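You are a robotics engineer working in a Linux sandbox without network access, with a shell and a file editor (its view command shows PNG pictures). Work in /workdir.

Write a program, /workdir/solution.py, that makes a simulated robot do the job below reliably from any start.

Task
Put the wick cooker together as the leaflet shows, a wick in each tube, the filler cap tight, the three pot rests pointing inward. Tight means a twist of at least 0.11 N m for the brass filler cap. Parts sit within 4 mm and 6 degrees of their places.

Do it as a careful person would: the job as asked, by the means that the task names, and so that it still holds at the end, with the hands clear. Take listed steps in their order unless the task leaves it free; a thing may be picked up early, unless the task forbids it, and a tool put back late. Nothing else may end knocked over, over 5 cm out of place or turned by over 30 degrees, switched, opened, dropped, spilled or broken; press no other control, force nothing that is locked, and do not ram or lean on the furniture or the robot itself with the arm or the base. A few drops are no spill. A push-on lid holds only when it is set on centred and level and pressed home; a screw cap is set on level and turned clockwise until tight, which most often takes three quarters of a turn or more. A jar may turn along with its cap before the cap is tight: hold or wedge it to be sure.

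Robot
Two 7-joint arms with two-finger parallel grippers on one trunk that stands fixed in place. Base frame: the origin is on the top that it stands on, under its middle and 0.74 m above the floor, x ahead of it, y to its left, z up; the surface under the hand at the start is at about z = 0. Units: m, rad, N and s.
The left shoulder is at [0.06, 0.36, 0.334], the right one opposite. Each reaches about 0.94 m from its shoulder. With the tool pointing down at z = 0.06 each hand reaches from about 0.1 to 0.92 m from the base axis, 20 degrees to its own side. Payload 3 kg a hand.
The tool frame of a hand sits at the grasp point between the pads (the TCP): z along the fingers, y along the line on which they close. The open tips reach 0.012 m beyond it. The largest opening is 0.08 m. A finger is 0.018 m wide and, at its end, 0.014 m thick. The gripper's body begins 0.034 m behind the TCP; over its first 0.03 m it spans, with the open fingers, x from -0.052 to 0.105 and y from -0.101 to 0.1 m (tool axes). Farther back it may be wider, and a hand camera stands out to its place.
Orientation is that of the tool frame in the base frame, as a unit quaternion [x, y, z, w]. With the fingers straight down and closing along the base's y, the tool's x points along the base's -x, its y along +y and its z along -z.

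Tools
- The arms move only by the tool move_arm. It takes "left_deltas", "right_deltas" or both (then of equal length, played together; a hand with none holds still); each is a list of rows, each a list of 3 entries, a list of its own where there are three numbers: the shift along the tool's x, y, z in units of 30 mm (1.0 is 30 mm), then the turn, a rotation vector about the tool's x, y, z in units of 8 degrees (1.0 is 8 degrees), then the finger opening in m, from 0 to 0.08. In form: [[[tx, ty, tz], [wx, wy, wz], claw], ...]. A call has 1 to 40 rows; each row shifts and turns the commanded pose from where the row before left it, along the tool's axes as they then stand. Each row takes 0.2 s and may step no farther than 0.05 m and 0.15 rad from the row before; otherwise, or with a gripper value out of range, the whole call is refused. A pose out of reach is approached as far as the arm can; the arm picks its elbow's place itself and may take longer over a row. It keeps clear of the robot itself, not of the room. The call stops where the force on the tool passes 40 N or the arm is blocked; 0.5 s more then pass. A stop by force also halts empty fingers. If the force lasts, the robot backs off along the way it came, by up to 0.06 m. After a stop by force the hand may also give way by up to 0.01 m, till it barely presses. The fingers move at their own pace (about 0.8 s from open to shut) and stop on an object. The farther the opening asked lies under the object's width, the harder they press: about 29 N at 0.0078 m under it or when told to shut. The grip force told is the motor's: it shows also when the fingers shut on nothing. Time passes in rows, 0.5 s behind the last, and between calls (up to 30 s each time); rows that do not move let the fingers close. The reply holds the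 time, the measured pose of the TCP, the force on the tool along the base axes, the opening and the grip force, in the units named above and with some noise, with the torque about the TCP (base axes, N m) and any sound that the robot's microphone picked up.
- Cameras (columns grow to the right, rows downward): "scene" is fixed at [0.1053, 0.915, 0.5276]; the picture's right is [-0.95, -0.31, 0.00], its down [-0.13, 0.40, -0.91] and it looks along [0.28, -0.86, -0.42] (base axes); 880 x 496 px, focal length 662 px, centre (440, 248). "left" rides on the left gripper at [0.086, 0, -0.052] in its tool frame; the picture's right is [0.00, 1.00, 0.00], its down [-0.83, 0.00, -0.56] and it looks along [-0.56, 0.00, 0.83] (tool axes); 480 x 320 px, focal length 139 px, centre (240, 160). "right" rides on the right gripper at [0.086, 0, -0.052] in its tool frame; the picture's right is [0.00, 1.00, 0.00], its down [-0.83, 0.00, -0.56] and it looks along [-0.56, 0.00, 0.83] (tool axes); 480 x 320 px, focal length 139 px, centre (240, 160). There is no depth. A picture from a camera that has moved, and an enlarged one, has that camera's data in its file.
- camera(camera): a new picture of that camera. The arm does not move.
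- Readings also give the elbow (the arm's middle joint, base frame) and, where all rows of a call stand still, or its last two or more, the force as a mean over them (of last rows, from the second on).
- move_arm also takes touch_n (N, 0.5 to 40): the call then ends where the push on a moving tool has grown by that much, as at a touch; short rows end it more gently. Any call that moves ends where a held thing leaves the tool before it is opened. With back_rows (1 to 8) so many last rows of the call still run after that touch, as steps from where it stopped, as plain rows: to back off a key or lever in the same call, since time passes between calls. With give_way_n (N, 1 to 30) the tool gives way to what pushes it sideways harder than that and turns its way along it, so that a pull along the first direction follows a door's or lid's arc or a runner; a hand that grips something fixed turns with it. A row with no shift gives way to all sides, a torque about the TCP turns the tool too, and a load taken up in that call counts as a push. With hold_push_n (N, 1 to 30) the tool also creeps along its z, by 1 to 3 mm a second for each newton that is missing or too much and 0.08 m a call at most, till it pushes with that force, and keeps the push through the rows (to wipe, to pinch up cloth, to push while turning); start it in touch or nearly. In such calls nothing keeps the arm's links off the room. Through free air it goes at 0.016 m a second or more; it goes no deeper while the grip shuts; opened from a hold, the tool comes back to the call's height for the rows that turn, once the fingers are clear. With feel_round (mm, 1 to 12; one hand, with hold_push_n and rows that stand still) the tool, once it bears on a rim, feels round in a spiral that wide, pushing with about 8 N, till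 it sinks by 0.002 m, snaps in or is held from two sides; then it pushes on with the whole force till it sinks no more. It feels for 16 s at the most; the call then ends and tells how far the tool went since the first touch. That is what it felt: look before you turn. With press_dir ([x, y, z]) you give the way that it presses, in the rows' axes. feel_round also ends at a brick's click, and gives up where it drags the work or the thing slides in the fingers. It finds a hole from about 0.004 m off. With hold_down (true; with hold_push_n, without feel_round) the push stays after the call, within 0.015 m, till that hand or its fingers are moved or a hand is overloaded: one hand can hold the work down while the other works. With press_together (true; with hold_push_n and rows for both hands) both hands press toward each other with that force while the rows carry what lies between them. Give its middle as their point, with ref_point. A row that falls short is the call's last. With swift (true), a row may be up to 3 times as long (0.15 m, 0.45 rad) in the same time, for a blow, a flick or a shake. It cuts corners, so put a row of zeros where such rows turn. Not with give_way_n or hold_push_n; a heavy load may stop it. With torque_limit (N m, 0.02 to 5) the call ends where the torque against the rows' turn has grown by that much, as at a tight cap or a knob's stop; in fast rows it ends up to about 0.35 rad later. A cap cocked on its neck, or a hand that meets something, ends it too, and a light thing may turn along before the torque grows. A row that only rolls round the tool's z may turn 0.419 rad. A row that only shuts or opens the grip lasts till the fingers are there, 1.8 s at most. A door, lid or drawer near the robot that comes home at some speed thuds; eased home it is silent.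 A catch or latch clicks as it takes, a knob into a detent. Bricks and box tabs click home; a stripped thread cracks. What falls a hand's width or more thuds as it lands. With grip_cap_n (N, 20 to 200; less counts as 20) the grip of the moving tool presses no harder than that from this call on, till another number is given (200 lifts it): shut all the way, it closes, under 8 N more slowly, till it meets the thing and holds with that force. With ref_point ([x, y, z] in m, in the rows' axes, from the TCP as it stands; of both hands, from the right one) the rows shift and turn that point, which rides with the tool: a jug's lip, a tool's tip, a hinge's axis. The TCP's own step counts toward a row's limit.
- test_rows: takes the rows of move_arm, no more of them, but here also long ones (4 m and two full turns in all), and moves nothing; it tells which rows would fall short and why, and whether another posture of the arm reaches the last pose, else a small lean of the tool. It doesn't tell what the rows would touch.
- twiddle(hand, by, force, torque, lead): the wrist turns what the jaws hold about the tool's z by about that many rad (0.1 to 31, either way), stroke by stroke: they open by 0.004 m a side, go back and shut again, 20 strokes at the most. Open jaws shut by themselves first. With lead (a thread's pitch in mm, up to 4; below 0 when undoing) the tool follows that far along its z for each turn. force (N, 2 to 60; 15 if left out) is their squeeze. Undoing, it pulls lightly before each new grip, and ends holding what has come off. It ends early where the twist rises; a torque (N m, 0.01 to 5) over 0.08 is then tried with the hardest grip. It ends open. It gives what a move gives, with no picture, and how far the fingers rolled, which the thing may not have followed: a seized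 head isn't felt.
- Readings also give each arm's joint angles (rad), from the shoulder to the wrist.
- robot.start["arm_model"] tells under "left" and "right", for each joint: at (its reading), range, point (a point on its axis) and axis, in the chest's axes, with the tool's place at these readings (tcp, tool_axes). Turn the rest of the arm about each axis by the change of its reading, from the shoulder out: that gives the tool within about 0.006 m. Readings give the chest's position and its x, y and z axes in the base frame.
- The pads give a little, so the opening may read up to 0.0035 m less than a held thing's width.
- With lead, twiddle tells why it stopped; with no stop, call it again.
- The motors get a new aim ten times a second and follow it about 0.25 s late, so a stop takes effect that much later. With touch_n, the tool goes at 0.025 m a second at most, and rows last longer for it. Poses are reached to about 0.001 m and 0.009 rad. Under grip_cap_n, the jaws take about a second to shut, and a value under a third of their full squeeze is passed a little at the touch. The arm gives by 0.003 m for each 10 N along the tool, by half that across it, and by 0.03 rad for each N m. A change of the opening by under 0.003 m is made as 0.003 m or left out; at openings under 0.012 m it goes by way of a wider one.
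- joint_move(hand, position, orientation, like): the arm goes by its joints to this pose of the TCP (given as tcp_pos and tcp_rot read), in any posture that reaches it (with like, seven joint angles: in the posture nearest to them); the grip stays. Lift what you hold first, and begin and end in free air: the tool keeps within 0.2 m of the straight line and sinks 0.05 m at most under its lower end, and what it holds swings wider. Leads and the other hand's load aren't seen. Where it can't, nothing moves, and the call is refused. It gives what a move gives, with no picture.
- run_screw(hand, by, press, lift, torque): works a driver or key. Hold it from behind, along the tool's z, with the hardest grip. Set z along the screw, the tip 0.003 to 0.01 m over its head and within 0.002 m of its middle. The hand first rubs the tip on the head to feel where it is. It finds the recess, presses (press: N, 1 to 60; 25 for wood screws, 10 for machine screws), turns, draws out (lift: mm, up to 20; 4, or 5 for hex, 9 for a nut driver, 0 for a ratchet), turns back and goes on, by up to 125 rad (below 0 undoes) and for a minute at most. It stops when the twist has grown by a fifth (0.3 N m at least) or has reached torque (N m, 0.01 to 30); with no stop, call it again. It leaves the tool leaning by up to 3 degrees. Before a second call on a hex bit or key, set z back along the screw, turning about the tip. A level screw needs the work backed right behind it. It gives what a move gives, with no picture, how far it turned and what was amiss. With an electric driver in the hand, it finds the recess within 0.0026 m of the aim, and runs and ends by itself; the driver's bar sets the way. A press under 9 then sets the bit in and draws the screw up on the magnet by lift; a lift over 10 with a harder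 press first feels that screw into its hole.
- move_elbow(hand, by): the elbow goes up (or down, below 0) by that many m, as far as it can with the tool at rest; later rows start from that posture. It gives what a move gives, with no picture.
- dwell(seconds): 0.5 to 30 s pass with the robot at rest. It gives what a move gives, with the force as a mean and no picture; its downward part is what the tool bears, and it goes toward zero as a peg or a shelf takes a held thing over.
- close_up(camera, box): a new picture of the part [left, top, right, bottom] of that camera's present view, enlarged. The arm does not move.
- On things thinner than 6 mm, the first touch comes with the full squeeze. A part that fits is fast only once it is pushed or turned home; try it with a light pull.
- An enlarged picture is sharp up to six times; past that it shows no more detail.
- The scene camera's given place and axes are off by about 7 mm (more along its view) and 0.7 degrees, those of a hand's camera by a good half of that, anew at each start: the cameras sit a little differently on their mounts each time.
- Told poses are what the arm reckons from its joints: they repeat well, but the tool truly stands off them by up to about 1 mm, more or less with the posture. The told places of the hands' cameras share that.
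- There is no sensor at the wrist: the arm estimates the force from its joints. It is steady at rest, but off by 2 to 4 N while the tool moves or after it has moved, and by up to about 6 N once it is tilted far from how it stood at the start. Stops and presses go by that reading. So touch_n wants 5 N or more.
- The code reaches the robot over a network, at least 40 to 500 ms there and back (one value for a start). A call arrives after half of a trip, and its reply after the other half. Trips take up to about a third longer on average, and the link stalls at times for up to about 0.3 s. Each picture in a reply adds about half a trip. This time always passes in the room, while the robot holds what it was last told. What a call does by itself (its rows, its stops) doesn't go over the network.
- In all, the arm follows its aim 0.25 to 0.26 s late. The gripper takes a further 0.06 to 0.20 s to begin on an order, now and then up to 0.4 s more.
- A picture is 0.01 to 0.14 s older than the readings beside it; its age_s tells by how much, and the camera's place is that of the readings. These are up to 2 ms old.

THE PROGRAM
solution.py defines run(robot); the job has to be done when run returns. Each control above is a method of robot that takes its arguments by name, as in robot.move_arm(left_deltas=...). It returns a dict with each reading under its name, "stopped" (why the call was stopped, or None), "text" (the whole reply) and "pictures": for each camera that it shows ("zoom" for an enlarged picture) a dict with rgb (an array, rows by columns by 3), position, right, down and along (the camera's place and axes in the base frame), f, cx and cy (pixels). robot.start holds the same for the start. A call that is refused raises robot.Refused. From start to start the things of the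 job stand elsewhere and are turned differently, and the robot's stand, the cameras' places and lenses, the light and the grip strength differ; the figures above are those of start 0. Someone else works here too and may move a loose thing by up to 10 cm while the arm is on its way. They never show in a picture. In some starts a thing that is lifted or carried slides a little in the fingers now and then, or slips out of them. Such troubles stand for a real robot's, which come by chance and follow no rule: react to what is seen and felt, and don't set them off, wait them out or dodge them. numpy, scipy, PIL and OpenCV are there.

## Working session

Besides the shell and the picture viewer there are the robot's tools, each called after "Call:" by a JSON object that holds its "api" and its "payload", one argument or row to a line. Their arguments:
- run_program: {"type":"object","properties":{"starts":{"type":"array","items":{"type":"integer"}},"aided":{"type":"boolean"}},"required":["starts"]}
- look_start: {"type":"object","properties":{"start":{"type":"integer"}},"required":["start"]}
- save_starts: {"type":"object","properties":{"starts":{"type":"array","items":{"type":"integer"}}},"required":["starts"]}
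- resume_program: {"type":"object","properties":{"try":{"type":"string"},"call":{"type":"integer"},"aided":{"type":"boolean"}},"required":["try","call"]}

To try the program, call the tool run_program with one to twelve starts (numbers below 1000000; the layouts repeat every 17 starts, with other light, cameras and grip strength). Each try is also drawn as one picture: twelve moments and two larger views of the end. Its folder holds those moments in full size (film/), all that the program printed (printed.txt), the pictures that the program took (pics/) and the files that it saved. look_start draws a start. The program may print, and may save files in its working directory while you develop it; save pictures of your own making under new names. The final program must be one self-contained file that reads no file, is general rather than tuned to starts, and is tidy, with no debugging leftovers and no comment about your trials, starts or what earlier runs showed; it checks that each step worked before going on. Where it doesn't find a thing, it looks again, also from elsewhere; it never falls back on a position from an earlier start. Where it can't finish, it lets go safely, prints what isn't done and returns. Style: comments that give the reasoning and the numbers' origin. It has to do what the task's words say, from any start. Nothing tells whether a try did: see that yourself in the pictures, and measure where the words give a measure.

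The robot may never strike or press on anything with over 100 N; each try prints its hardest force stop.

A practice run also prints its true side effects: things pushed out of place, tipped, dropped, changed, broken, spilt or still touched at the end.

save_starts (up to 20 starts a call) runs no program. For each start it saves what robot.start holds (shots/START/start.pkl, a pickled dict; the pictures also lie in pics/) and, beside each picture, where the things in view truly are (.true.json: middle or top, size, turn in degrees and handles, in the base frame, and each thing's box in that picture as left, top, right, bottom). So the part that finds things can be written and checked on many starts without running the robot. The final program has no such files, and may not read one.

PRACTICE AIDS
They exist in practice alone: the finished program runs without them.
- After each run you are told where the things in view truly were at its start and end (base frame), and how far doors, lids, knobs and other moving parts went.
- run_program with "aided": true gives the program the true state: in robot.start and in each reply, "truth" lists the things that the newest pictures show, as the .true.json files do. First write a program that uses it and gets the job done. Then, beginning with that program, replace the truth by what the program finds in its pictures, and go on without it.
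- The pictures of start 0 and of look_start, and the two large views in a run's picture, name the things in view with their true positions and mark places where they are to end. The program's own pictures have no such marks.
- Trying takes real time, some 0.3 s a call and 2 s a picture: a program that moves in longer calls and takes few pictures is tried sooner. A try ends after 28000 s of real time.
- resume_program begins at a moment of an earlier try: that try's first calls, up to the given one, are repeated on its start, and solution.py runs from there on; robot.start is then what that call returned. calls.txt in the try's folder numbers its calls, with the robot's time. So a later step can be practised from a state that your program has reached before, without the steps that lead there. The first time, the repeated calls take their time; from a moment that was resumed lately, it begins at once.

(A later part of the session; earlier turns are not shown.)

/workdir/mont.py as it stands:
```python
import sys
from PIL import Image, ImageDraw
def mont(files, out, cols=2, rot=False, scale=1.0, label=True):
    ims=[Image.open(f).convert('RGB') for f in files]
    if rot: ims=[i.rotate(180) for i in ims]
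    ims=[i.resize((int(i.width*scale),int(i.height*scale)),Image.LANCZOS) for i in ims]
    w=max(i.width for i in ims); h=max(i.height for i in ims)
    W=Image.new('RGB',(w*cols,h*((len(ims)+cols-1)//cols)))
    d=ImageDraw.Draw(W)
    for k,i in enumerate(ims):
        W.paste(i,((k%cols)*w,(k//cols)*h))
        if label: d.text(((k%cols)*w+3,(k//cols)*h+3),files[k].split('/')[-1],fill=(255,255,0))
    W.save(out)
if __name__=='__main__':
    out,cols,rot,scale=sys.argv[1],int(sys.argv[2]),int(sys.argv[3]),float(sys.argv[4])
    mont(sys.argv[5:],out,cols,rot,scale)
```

View /workdir/v/a.png

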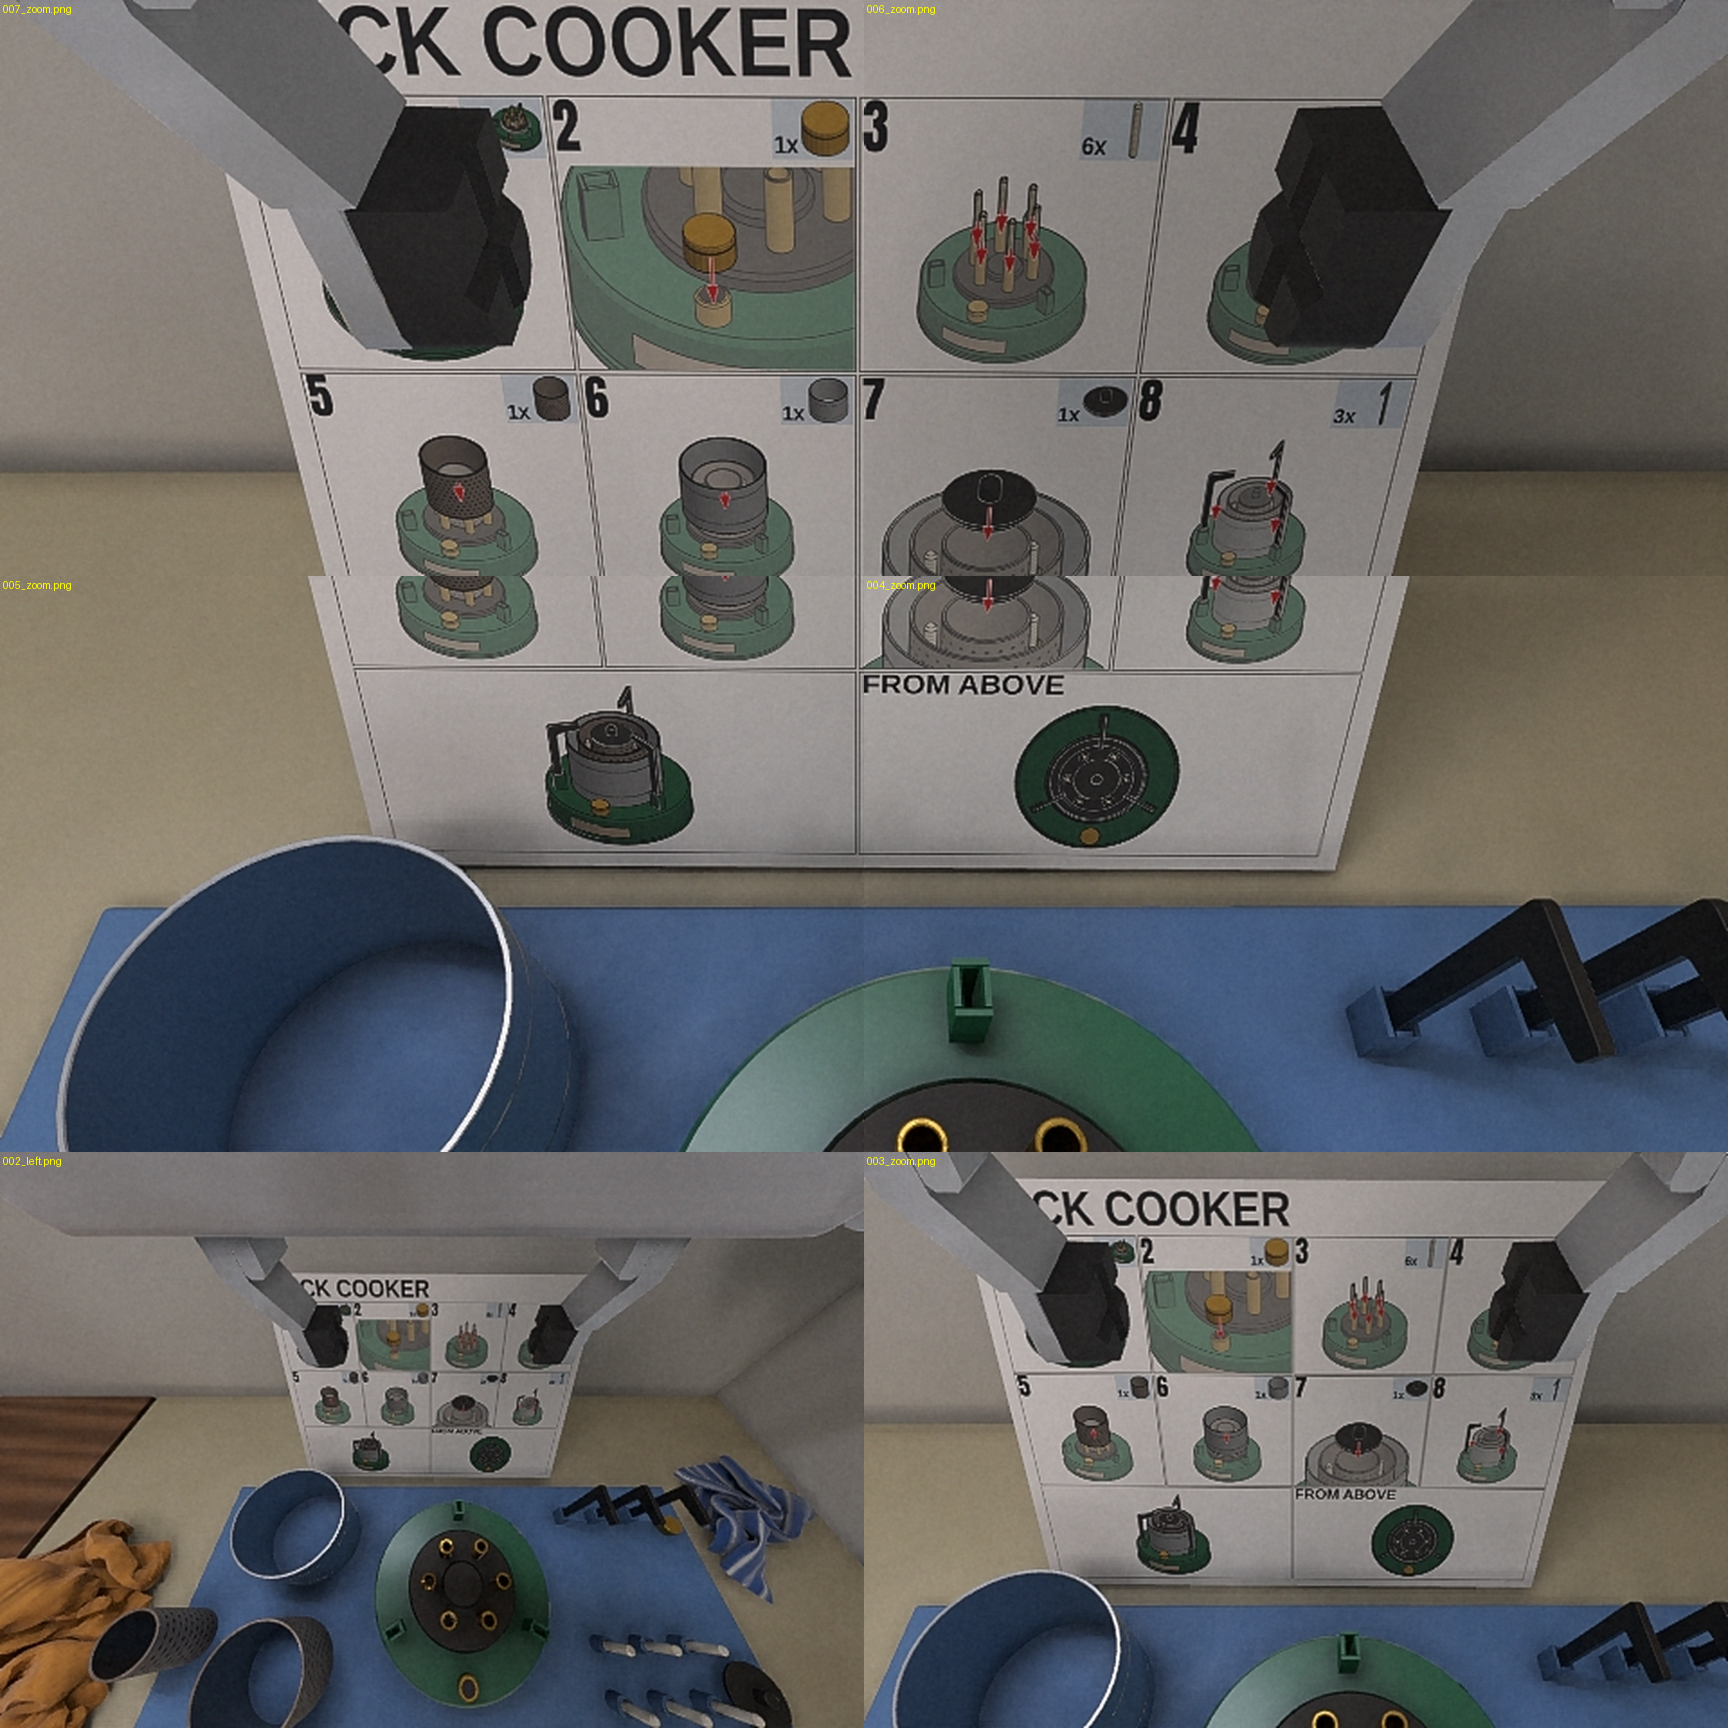

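```bash
cd /workdir; cat > xlib.py <<'EOF'
import numpy as np, time, pickle
from scipy.spatial.transform import Rotation as Rot

DOWN = np.diag([-1., 1., -1.])
CAM_P = np.array([0.086, 0, -0.052])
def yawR(a, pitch=0., roll=0.):
    """pitch>0 swings the fingers forward (the way the camera looks)"""
    return Rot.from_euler('z', a, degrees=True).as_matrix() @ Rot.from_euler('y', -pitch, degrees=True).as_matrix() @ Rot.from_euler('x', roll, degrees=True).as_matrix() @ DOWN

class H:
    def __init__(s, robot):
        s.r = robot; s.last = robot.start; s.grip = {h: robot.start[h+'_grip_width'] for h in ('left','right')}
        s.log = []
    def pose(s, h):
        return np.array(s.last[h+'_tcp_pos']), Rot.from_quat(s.last[h+'_tcp_rot']).as_matrix()
    def rows(s, h, p, R, step=.04, astep=.13, via=None):
        p0, R0 = s.pose(h); p = np.array(p, float)
        rv = Rot.from_matrix(R0.T @ R).as_rotvec()
        n = int(max(1, np.ceil(np.linalg.norm(p-p0)/step), np.ceil(np.linalg.norm(rv)/astep)))
        rows = []; Rc = R0
        for i in range(n):
            rows.append([list(Rc.T @ (p-p0)/n/.03), list(rv/n/np.radians(8)), s.grip[h]])
            Rc = Rc @ Rot.from_rotvec(rv/n).as_matrix()
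        return rows
    def go(s, h, p, R, step=.04, **kw):
        s.last = s.r.move_arm(**{h+'_deltas': s.rows(h,p,R,step)}, **kw)
        print('go', h, np.round(p,4), '->', s.last[h+'_tcp_pos'], s.last['stopped'], s.last[h+'_contact_force'], s.last[h+'_grip_width'], s.last['time_s'])
        return s.last
    def cam_at(s, h, c, R):
        return s.go(h, np.array(c) - R @ CAM_P, R)
    def zoom(s, h, pt, z, tag=''):
        p, R = s.pose(h)
        c = p + R @ CAM_P
        right = R @ [0,1,0]; down = R @ [-0.8268,0,-0.5624]; along = R @ [-0.5624,0,0.8268]
        d = np.array(pt) - c
        u = 240 + 139.2 * (d@right)/(d@along); v = 160 + 139.2*(d@down)/(d@along)
        w, hh = 240/z, 160/z
        u = min(max(u, w), 480-w); v = min(max(v, hh), 320-hh)
        r = s.r.close_up(camera=h, box=[int(round(u-w)), int(round(v-hh)), int(round(u-w))+int(2*w), int(round(v-hh))+int(2*hh)])
        s.log.append(dict(tag=tag, hand=h, p=p, R=R, q=s.last[h+'_joint angles'], pic=r['pictures']['zoom'], truth=r.get('truth')))
        return r
    def save(s):
        pickle.dump(s.log, open('log.pkl','wb'))
EOF
cat xlib.py > solution.py; cat >> solution.py <<'EOF'

def run(robot):
    h = H(robot)
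    T = np.array([0.362,0.068,0.10])
    h.go('left', [0.40, 0.42, 0.38], yawR(0))
    for yaw, pitch, off, dist in [(0,0,34,.2),(0,0,10,.2),(45,0,20,.2),(90,0,20,.2),(90,0,45,.2),(135,0,20,.2),(180,0,20,.2),(180,0,45,.22),(135,0,45,.22),(45,0,45,.22),(0,-25,0,.2),(-45,0,30,.2),(0,20,60,.22)]:
        a = np.radians(yaw); o = np.radians(off)
        c = T + dist*np.array([-np.sin(o)*np.cos(a), -np.sin(o)*np.sin(a), np.cos(o)])
        c[2] = max(c[2], 0.23)
        h.cam_at('right', c, yawR(yaw, pitch))
        h.zoom('right', T-[0,0,.03], 2, 'tank')
        h.zoom('right', T+[0,0,.01], 4, 'tubes')
        h.zoom('right', T+[-0.085,0,-.03], 6, 'neck')
        h.zoom('right', T+[0.085,0,-.03], 6, 'socket')
    h.save()
EOF
```

```text
(no output)
```

Call:
{"api": "run_program", "payload": {
  "starts": [0],
  "aided": true
}}

```text
start 0: the program ran to its end; ended at 60 s after 66 calls; force stops 0; side effects: none; picture: runs/003_start0/film.png
truly, at the start (base frame, m): green fuel tank middle [0.362, 0.068, 0.062], turned -90.0 degrees; cotton wick middle [0.252, -0.102, 0.041], turned -90.0 degrees; cotton wick middle [0.252, -0.15, 0.041], turned -90.0 degrees; cotton wick middle [0.252, -0.198, 0.041], turned -90.0 degrees; cotton wick middle [0.302, -0.102, 0.041], turned -90.0 degrees; cotton wick middle [0.302, -0.15, 0.041], turned -90.0 degrees; cotton wick middle [0.302, -0.198, 0.041], turned -90.0 degrees; narrow burner sleeve middle [0.311, 0.404, 0.051], turned -13.0 degrees; wide burner sleeve middle [0.281, 0.271, 0.051], turned 110.0 degrees; wind shield middle [0.432, 0.278, 0.054], turned -90.0 degrees; flame spreader middle [0.257, -0.258, 0.021], turned -87.0 degrees; iron pot rest middle [0.438, -0.097, 0.072], turned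 0.0 degrees; iron pot rest middle [0.438, -0.147, 0.072], turned 0.0 degrees; iron pot rest middle [0.439, -0.197, 0.072], turned 0.0 degrees; brass filler cap middle [0.443, -0.26, 0.016], turned 75.0 degrees; leaflet middle [0.627, 0.105, 0.133], turned -90.0 degrees
truly, at the end (base frame, m): green fuel tank middle [0.362, 0.068, 0.062], turned -90.0 degrees; cotton wick middle [0.252, -0.102, 0.041], turned -90.0 degrees; cotton wick middle [0.252, -0.15, 0.041], turned -90.0 degrees; cotton wick middle [0.252, -0.198, 0.041], turned -90.0 degrees; cotton wick middle [0.302, -0.102, 0.041], turned -90.0 degrees; cotton wick middle [0.302, -0.15, 0.041], turned -90.0 degrees; cotton wick middle [0.302, -0.198, 0.041], turned -90.0 degrees; narrow burner sleeve middle [0.311, 0.404, 0.051], turned -13.0 degrees; wide burner sleeve middle [0.281, 0.271, 0.051], turned 110.0 degrees; wind shield middle [0.432, 0.278, 0.054], turned -90.0 degrees; flame spreader middle [0.257, -0.258, 0.021], turned -87.0 degrees; iron pot rest middle [0.438, -0.097, 0.072], turned 0.0 degrees; iron pot rest middle [0.438, -0.147, 0.072], turned 0.0 degrees; iron pot rest middle [0.439, -0.197, 0.072], turned 0.0 degrees; brass filler cap middle [0.443, -0.26, 0.016], turned 75.0 degrees; blue work board middle [0.362, 0.068, 0.018], turned -90.0 degrees
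go left [0.4  0.42 0.38] -> [0.3999, 0.4201, 0.3799] None [-0.7, 0.5, -0.6] 0.0799 2.5
go right [0.3362 0.068  0.2138] -> [0.3366, 0.0676, 0.2138] None [0.7, 0.4, 1.8] 0.0799 6.0
go right [0.4133 0.068  0.245 ] -> [0.4134, 0.0679, 0.2455] None [0.0, 0.3, 1.3] 0.0799 10.3
go right [0.3744 0.0804 0.2359] -> [0.3743, 0.08, 0.2351] None [0.4, -0.2, 0.5] 0.0799 15.5
go right [0.362  0.0856 0.2359] -> [0.3621, 0.0858, 0.2362] None [0.8, 1.2, 2.9] 0.0799 19.8
go right [0.362  0.0126 0.1894] -> [0.3621, 0.0126, 0.1898] None [-1.2, 0.7, 1.9] 0.0799 23.4
go right [0.3496 0.0804 0.2359] -> [0.3497, 0.0809, 0.2363] None [0.0, -0.2, 0.8] 0.0799 27.6
go right [0.3444 0.068  0.2359] -> [0.3447, 0.0673, 0.235] None [0.2, 1.2, 1.3] 0.0799 31.9
go right [0.4316 0.068  0.2036] -> [0.4327, 0.0677, 0.2038] None [-1.3, 0.4, -0.1] 0.0799 35.6
go right [0.4112 0.0188 0.2036] -> [0.4102, 0.0187, 0.2035] None [1.2, 2.3, 0.0] 0.0799 39.8
go right [0.3128 0.0188 0.2036] -> [0.3127, 0.0183, 0.2029] None [1.6, -0.2, 1.9] 0.0799 45.4
go right [0.418  0.068  0.2165] -> [0.419, 0.0687, 0.2156] None [-0.6, -0.2, 1.7] 0.0799 49.6
go right [0.3521 0.0779 0.2212] -> [0.3517, 0.0776, 0.2216] None [2.0, -0.5, 0.4] 0.0799 54.0
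go right [0.2701 0.068  0.2105] -> [0.2694, 0.0682, 0.2104] None [1.1, 0.3, 2.0] 0.0799 58.2
```

```bash
cd /workdir; ls runs/003_start0 runs/003_start0/pics | head -30; P=runs/003_start0/pics; F=($(ls $P/*zoom.png)); python3 mont.py v/a.png 4 1 1 ${F[@]:0:24}; python3 mont.py v/b.png 4 1 1 ${F[@]:28:24}
```

```text
runs/003_start0:
calls.txt
film
film.png
log.pkl
pics
printed.txt
solution.py

runs/003_start0/pics:
000_left.json
000_left.png
000_right.json
000_right.png
000_scene.json
000_scene.png
004_zoom.json
004_zoom.png
005_zoom.json
005_zoom.png
006_zoom.json
006_zoom.png
007_zoom.json
007_zoom.png
009_zoom.json
009_zoom.png
010_zoom.json
010_zoom.png
012_zoom.json
012_zoom.png
```

View /workdir/v/a.png

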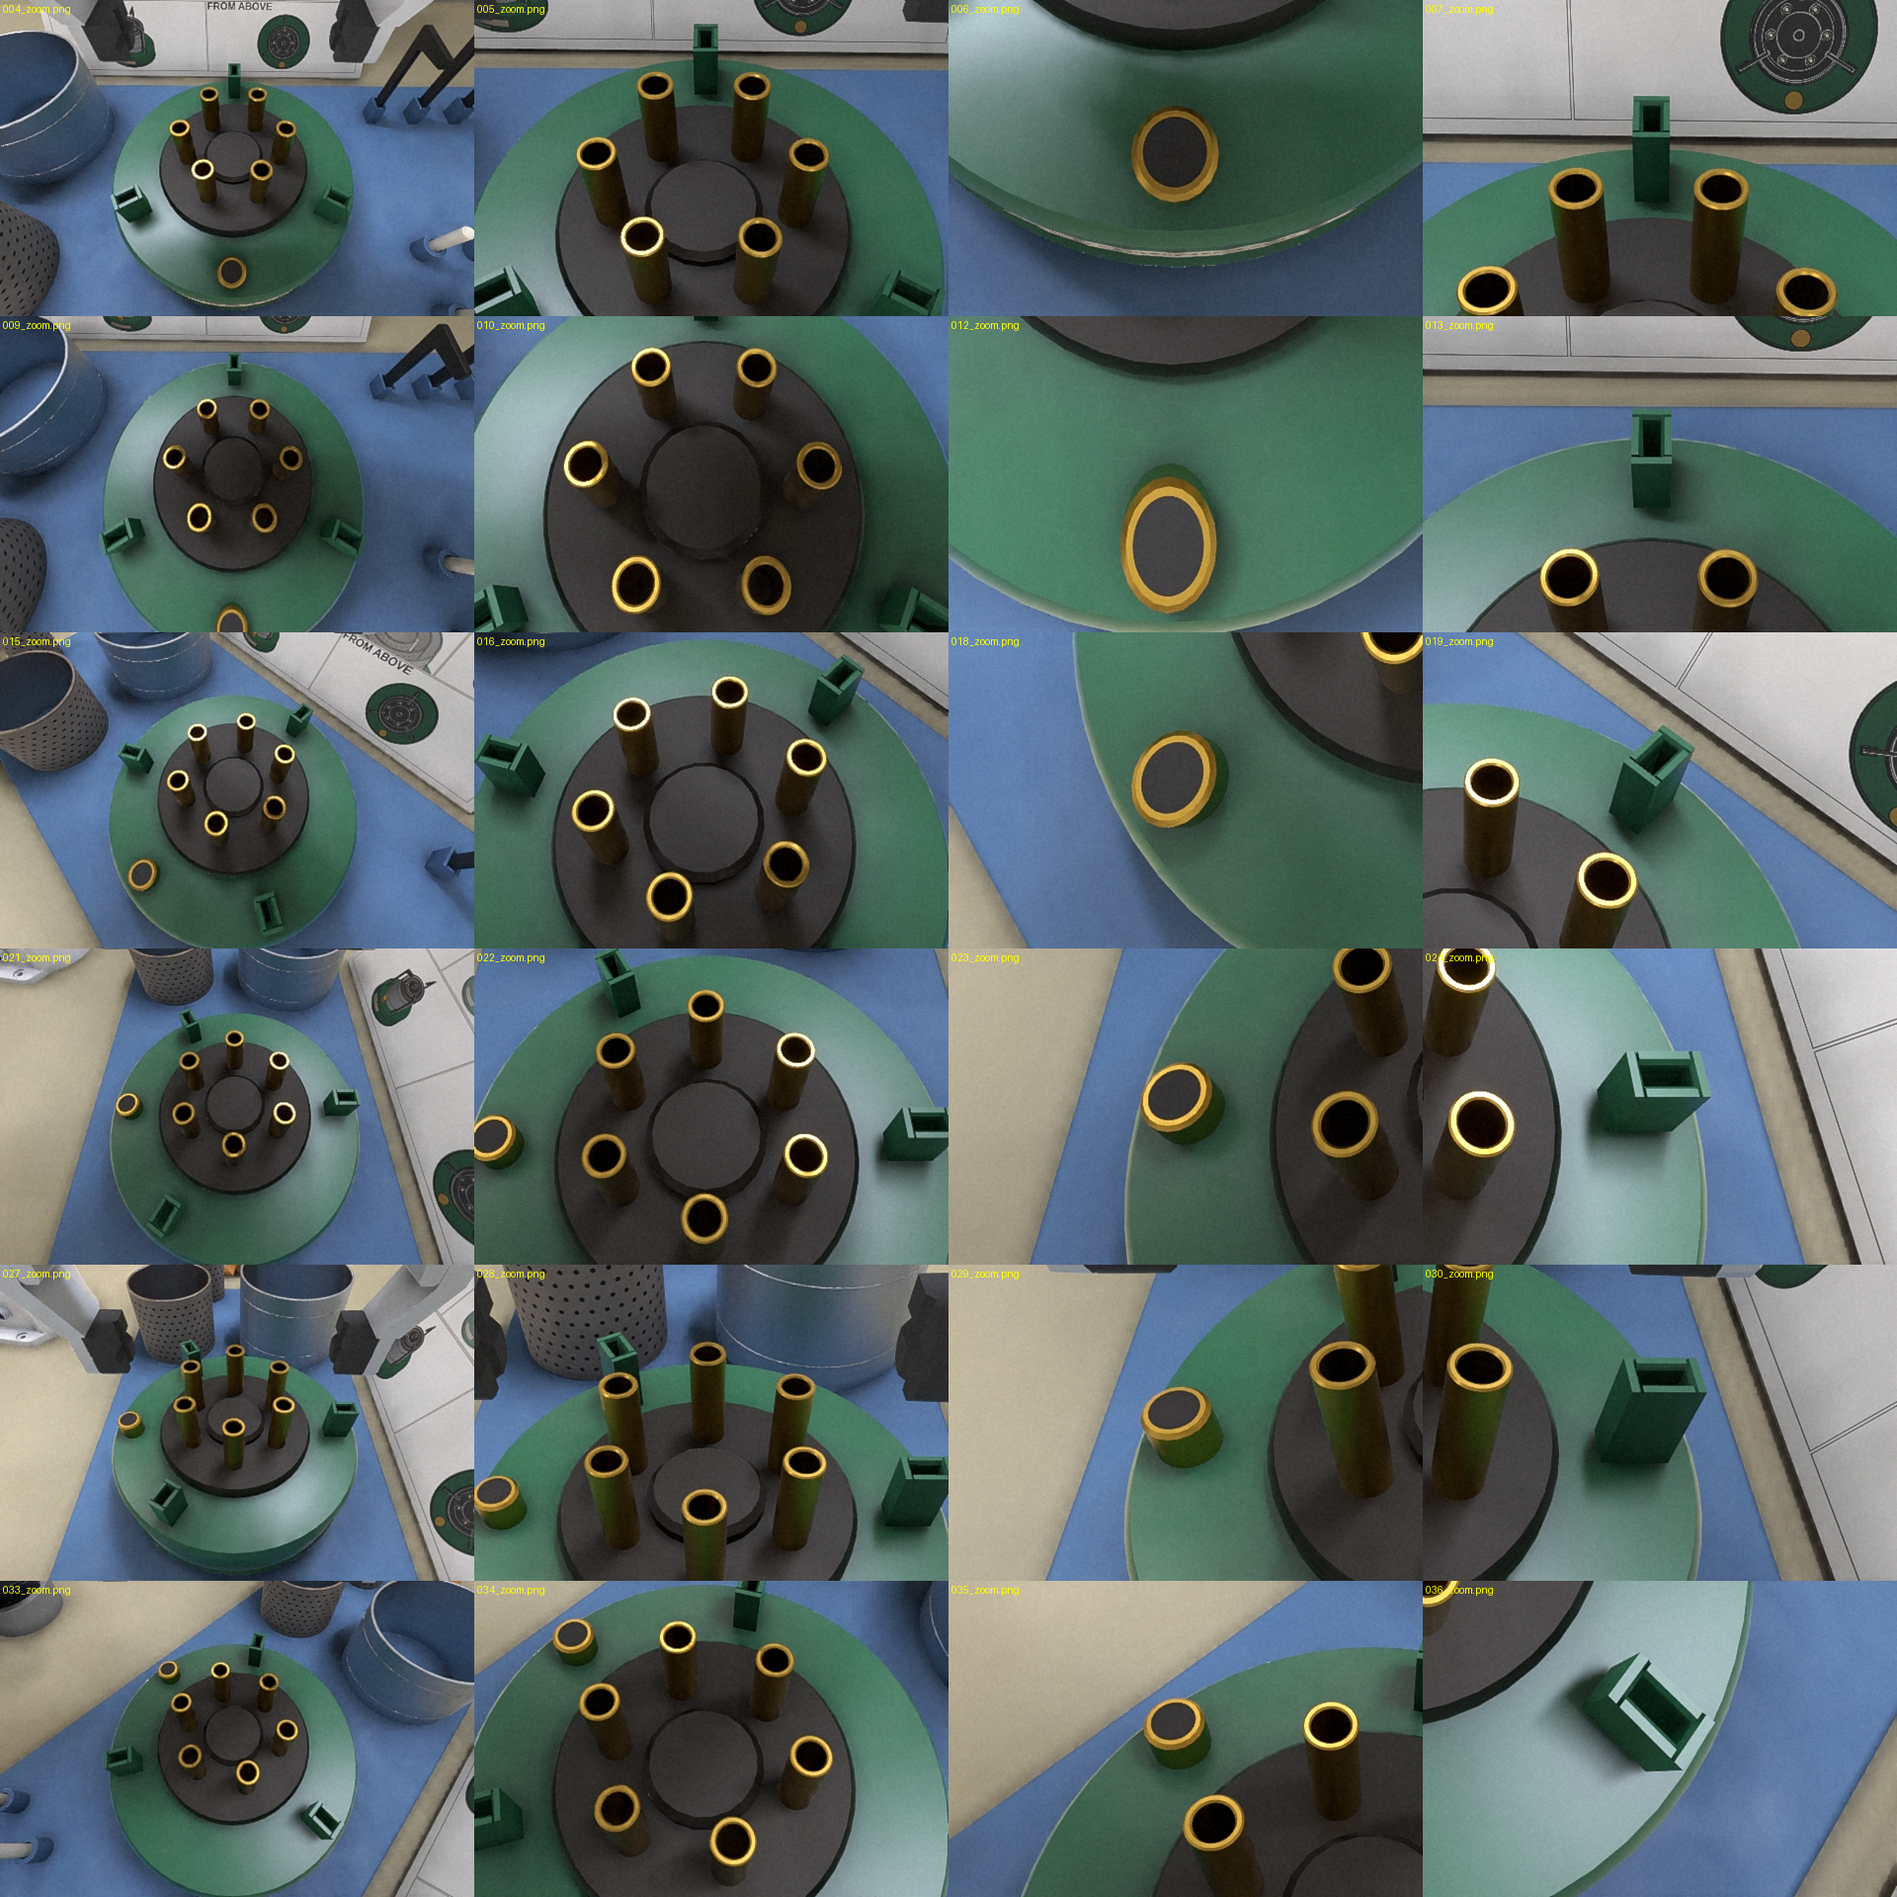

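```bash
cd /workdir; cat > geo.py <<'EOF'
import numpy as np, cv2, pickle
from scipy.spatial.transform import Rotation as Rot
from scipy.optimize import least_squares
from PIL import Image, ImageDraw
class Cam:
    def __init__(s, pic, corr=np.zeros(6), fk=1.0):
        R = np.array([pic['right'],pic['down'],pic['along']],float).T
        U,_,Vt=np.linalg.svd(R); R=U@Vt
        s.c = np.array(pic['position'])+R@corr[:3]
        s.R = R@Rot.from_rotvec(corr[3:6]).as_matrix()
        s.f=pic['f']*fk; s.pp=np.array([pic['cx'],pic['cy']])-0.5; s.rgb=pic['rgb']
    def proj(s,P):
        d=(np.asarray(P)-s.c)@s.R
        return s.pp+s.f*d[...,:2]/d[...,2:]
    def ray(s,uv):
        uv=np.asarray(uv,float)
        d=np.concatenate([(uv-s.pp)/s.f,np.ones(uv.shape[:-1]+(1,))],-1)
        return d@s.R.T
    def onz(s,uv,z):
        d=s.ray(uv); return s.c+d*((z-s.c[2])/d[...,2:])
    def sample(s,P):
        uv=s.proj(P).astype(np.float32)
        return cv2.remap(s.rgb,uv[...,0],uv[...,1],cv2.INTER_CUBIC)
    def plane(s,o,ex,ey,w,h,res):
        a=np.arange(-w/2,w/2,res); b=np.arange(-h/2,h/2,res)
        P=np.array(o)+a[None,:,None]*np.array(ex)+b[:,None,None]*np.array(ey)
        return s.sample(P)
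def circle(c,r,n=64,ax=None):
    t=np.linspace(0,2*np.pi,n,endpoint=False)
    P=np.stack([r*np.cos(t),r*np.sin(t),0*t],1)
    if ax is not None:
        ax=np.array(ax)/np.linalg.norm(ax); v=np.cross([0,0,1],ax); s=np.linalg.norm(v)
        if s>1e-9: P=Rot.from_rotvec(v/s*np.arctan2(s,ax[2])).apply(P)
    return P+c
def draw(cam,curves,scale=2,col=(255,0,255)):
    im=cv2.resize(cam.rgb,None,fx=scale,fy=scale,interpolation=cv2.INTER_CUBIC).copy()
    for P in curves:
        uv=(cam.proj(P)+.5)*scale-.5
        cv2.polylines(im,[np.round(uv*16).astype(np.int32)],True,col,1,cv2.LINE_AA,4)
    return im
def tile(ims,cols):
    h=max(i.shape[0] for i in ims); w=max(i.shape[1] for i in ims)
    W=np.zeros((h*((len(ims)+cols-1)//cols),w*cols,3),np.uint8)
    for k,i in enumerate(ims):
        if i.ndim==2: i=np.dstack([i]*3)
        W[(k//cols)*h:(k//cols)*h+i.shape[0],(k%cols)*w:(k%cols)*w+i.shape[1]]=i
    return W
def show(im,name='v/a.png'): Image.fromarray(np.asarray(im).astype(np.uint8)).save(name)
EOF
cat > ba1.py <<'EOF'
from geo import *
log=pickle.load(open('runs/003_start0/log.pkl','rb'))
def rings(rgb):
    f=rgb.astype(float)
    m=((f[...,0]>90)&(f[...,0]-f[...,2]>35)&(f[...,0]>f[...,1]-5))|((f.min(2)>170)&(f[...,0]>f[...,2]))
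    cs,hi=cv2.findContours(m.astype(np.uint8),cv2.RETR_CCOMP,cv2.CHAIN_APPROX_NONE)
    out=[]
    for c,h in zip(cs,hi[0]):
        if h[3]>=0 and cv2.contourArea(c)>60:
            e=cv2.fitEllipse(c)
            if abs(np.pi*e[1][0]*e[1][1]/4/cv2.contourArea(c)-1)<.05: out.append(c[:,0].astype(float))
    return out
T=np.array([.362,.068])
P0=[np.r_[T+.04*np.array([np.cos(a),np.sin(a)]),.116] for a in np.radians(np.arange(30,390,60))]+[np.r_[T+[-.085,0],.07]]
obs=[]
for L in log:
    if L['tag']=='tank': continue
    cam=Cam(L['pic'])
    for c in rings(cam.rgb):
        uv=c.mean(0)
        d=[np.linalg.norm(cam.onz(uv,p[2])-p) for p in P0]
        k=np.argmin(d)
        if d[k]<.018: obs.append((L,k,c))
print(len(obs))
def res(x,per=False):
    out=[]
    for L,k,c in obs:
        cam=Cam(L['pic'],x[:6],1+x[6]*0)
        p=x[9:].reshape(-1,3)[k]
        q=cam.onz(c,p[2])[:,:2]-p[:2]
        n=np.linalg.norm(q,axis=1)
        A=np.c_[q/n[:,None],np.ones(len(q))]
        s=np.linalg.lstsq(A,n,rcond=None)[0]
        out.append(s if per else s[:2])
    return np.array(out) if per else np.concatenate(out)*1000
x=np.r_[np.zeros(7),0,0,np.ravel(P0)]
r=least_squares(res,x,x_scale=1e-3)
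print(r.x[:3]*1000,np.degrees(r.x[3:6]),np.std(r.fun))
P=r.x[9:].reshape(-1,3); print(P.round(4)); C=P[:6].mean(0); print(C,np.linalg.norm((P-C)[:,:2],axis=1),np.degrees(np.arctan2(*(P-C)[:,1::-1].T)))
s=res(r.x,True)
last=None
for (L,k,c),ss in zip(obs,s):
    if L['tag']=='tubes' or k==6: print(L['p'],k,(ss*1000).round(2))
np.save('corr0R.npy',r.x[:6])
EOF
python3 ba1.py | head -80
```

```text
Traceback (most recent call last):
  File "/workdir/ba1.py", line 19, in <module>
    for c in rings(cam.rgb):
             ~~~~~^^^^^^^^^
  File "/workdir/ba1.py", line 8, in rings
    for c,h in zip(cs,hi[0]):
                      ~~^^^
TypeError: 'NoneType' object is not subscriptable
```

```bash
cd /workdir; sed -i 's/zip(cs,hi\[0\])/zip(cs,hi[0] if hi is not None else [])/' ba1.py; python3 ba1.py | head -70
```

```text
130
[-2.77155179  2.80229673 -9.49371595] [ 0.17615847  0.20215304 -0.31654766] 0.16779793304535198
[[0.3947 0.0877 0.1167]
 [0.3618 0.1067 0.1168]
 [0.3289 0.0877 0.1167]
 [0.3289 0.0497 0.1168]
 [0.3617 0.0307 0.1168]
 [0.3946 0.0497 0.1167]
 [0.2746 0.0686 0.0781]]
[0.36177414 0.06868397 0.11675535] [0.03798539 0.03801879 0.03792936 0.03798482 0.03800972 0.03795184
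 0.08715003] [  30.0368652    89.96916819  149.94548565 -149.93433121  -90.09136498
  -30.02244281 -179.97698007]
[0.3366 0.0676 0.2138] 0 [0.01 0.22 5.28]
[0.3366 0.0676 0.2138] 5 [0.01 0.11 5.27]
[0.3366 0.0676 0.2138] 1 [0.03 0.24 5.26]
[0.3366 0.0676 0.2138] 4 [-0.02  0.07  5.34]
[0.3366 0.0676 0.2138] 2 [-0.02  0.07  5.3 ]
[0.3366 0.0676 0.2138] 3 [-0.15  0.03  5.36]
[0.3366 0.0676 0.2138] 6 [-0.02  0.08  7.1 ]
[0.4134 0.0679 0.2455] 0 [0.06 0.14 5.34]
[0.4134 0.0679 0.2455] 5 [-0.04  0.08  5.4 ]
[0.4134 0.0679 0.2455] 1 [-0.06  0.15  5.32]
[0.4134 0.0679 0.2455] 4 [-0.12  0.19  5.46]
[0.4134 0.0679 0.2455] 2 [-0.15  0.05  5.34]
[0.4134 0.0679 0.2455] 3 [-0.09  0.17  5.37]
[0.4134 0.0679 0.2455] 6 [-0.31  0.12  6.96]
[0.3743 0.08   0.2351] 0 [0.09 0.   5.28]
[0.3743 0.08   0.2351] 1 [-0.    0.01  5.29]
[0.3743 0.08   0.2351] 5 [ 0.15 -0.08  5.29]
[0.3743 0.08   0.2351] 2 [-0.09 -0.06  5.32]
[0.3743 0.08   0.2351] 4 [-0.22 -0.11  5.5 ]
[0.3743 0.08   0.2351] 3 [-0.07 -0.13  5.39]
[0.3743 0.08   0.2351] 6 [-0.19  0.    6.95]
[0.3621 0.0858 0.2362] 1 [-0.14 -0.06  5.28]
[0.3621 0.0858 0.2362] 2 [-0.18 -0.03  5.36]
[0.3621 0.0858 0.2362] 0 [-0.07  0.04  5.32]
[0.3621 0.0858 0.2362] 3 [-0.12 -0.11  5.41]
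[0.3621 0.0858 0.2362] 5 [ 0.01 -0.03  5.34]
[0.3621 0.0858 0.2362] 4 [-0.03 -0.15  5.41]
[0.3621 0.0858 0.2362] 6 [-0.3  -0.02  6.88]
[0.3621 0.0126 0.1898] 1 [-0.05 -0.52  5.26]
[0.3621 0.0126 0.1898] 0 [-0.05 -0.32  5.21]
[0.3621 0.0126 0.1898] 2 [-0.07 -0.31  5.24]
[0.3621 0.0126 0.1898] 3 [-0.03 -0.22  5.24]
[0.3621 0.0126 0.1898] 5 [ 0.01 -0.13  5.19]
[0.3621 0.0126 0.1898] 6 [-0.08 -0.07  6.77]
[0.3621 0.0126 0.1898] 4 [ 0.01 -0.24  5.25]
[0.3621 0.0126 0.1898] 6 [-0.08 -0.12  6.89]
[0.3497 0.0809 0.2363] 6 [ 0.14 -0.11  6.82]
[0.3497 0.0809 0.2363] 2 [0.03 0.01 5.27]
[0.3497 0.0809 0.2363] 1 [ 0.15 -0.04  5.3 ]
[0.3497 0.0809 0.2363] 3 [ 0.12 -0.    5.34]
[0.3497 0.0809 0.2363] 0 [0.23 0.06 5.32]
[0.3497 0.0809 0.2363] 4 [ 0.35 -0.03  5.4 ]
[0.3497 0.0809 0.2363] 5 [ 0.28 -0.01  5.33]
[0.3497 0.0809 0.2363] 6 [ 0.15 -0.1   6.86]
[0.3447 0.0673 0.235 ] 6 [0.02 0.11 7.01]
[0.3447 0.0673 0.235 ] 3 [-0.05  0.19  5.37]
[0.3447 0.0673 0.235 ] 2 [-0.22  0.18  5.32]
[0.3447 0.0673 0.235 ] 4 [0.05 0.21 5.38]
[0.3447 0.0673 0.235 ] 1 [-0.11  0.23  5.3 ]
[0.3447 0.0673 0.235 ] 5 [-0.01  0.3   5.37]
[0.3447 0.0673 0.235 ] 0 [-0.11  0.16  5.34]
[0.3447 0.0673 0.235 ] 6 [0.07 0.11 7.02]
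[0.4327 0.0677 0.2038] 6 [-0.14 -0.05  6.97]
[0.4327 0.0677 0.2038] 3 [-0.22  0.06  5.14]
[0.4327 0.0677 0.2038] 2 [-0.11  0.07  5.18]
[0.4327 0.0677 0.2038] 4 [-0.33 -0.06  5.22]
[0.4327 0.0677 0.2038] 1 [-0.32 -0.03  5.23]
[0.4327 0.0677 0.2038] 5 [-0.39  0.02  5.31]
```

```bash
cd /workdir; sed -i 's/1+x\[6\]\*0/1+x[6]/' ba1.py; sed -i "s/^np.save.*/print('fk',r.x[6])/" ba1.py; python3 ba1.py | (head -12; tail -1)
cat > m1.py <<'EOF'
from geo import *
log=pickle.load(open('runs/003_start0/log.pkl','rb'))
corr=np.load('corr0R.npy')
C=np.array([0.36177,0.06868,0])
# multi-view edge consistency for circles about the axis: accumulate radial gradient in (r,z)
rs=np.arange(.015,.115,.00025); zs=np.arange(.0,.125,.0005); t=np.linspace(0,2*np.pi,90,endpoint=False)
acc=np.zeros((len(zs),len(rs))); n=np.zeros_like(acc)
for L in log:
    if L['tag'] not in('tank','tubes'): continue
    cam=Cam(L['pic'],corr)
    g=np.log(cam.rgb.astype(np.float32)+10); g=cv2.GaussianBlur(g,(0,0),.7)
    for i,z in enumerate(zs):
        P=C+np.stack([rs[None]*np.cos(t)[:,None],rs[None]*np.sin(t)[:,None],z+0*rs[None]*t[:,None]],-1)
        uv=cam.proj(P).astype(np.float32)
        v=cv2.remap(g,uv[...,0],uv[...,1],cv2.INTER_LINEAR,borderMode=cv2.BORDER_REPLICATE)
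        d=np.linalg.norm(np.gradient(v,axis=1),axis=2)
        acc[i]+=np.minimum(d,.12).sum(0)
a=acc[::-1]; a=(a-a.min())/(a.max()-a.min())*255
im=cv2.resize(a,None,fx=4,fy=8,interpolation=cv2.INTER_CUBIC).clip(0,255).astype(np.uint8)[400:]
show(im[:1500])
from scipy.ndimage import maximum_filter
pk=np.argwhere((acc==maximum_filter(acc,9))&(acc>acc.min()+.35*(acc.max()-acc.min())))
for i,j in pk: print(round(rs[j],4),round(zs[i],4),round(acc[i,j],1))
EOF
python3 m1.py
```

```text
130
[-2.74971829  2.92443025 -8.67929688] [ 0.21535794  0.19648924 -0.31790537] 0.16694067203012075
[[0.3947 0.0877 0.1167]
 [0.3618 0.1067 0.1167]
 [0.329  0.0877 0.1167]
 [0.3289 0.0497 0.1167]
 [0.3617 0.0307 0.1168]
 [0.3946 0.0497 0.1167]
 [0.2746 0.0686 0.0781]]
[0.36177493 0.06868461 0.116738  ] [0.03798087 0.03802051 0.03792178 0.03797727 0.03800715 0.03794429
 0.08715972] [  30.04079504   89.96994277  149.94535341 -149.92760123  -90.09231559
  -30.02989202 -179.96360827]
0.1013 0.0635 124.3
0.0625 0.0705 181.6
0.06 0.074 183.4
0.0315 0.0745 97.6
0.0248 0.0755 170.3
0.0243 0.079 182.7
0.0215 0.082 229.9
0.0313 0.089 99.1
0.0388 0.093 97.7
0.0355 0.0955 101.4
0.0325 0.098 106.6
0.0395 0.1005 104.4
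0.0315 0.1045 109.2
0.043 0.105 106.6
0.044 0.108 106.1
0.039 0.1105 110.0
0.0405 0.1105 109.5
0.0338 0.117 148.1
0.0415 0.117 126.5
```

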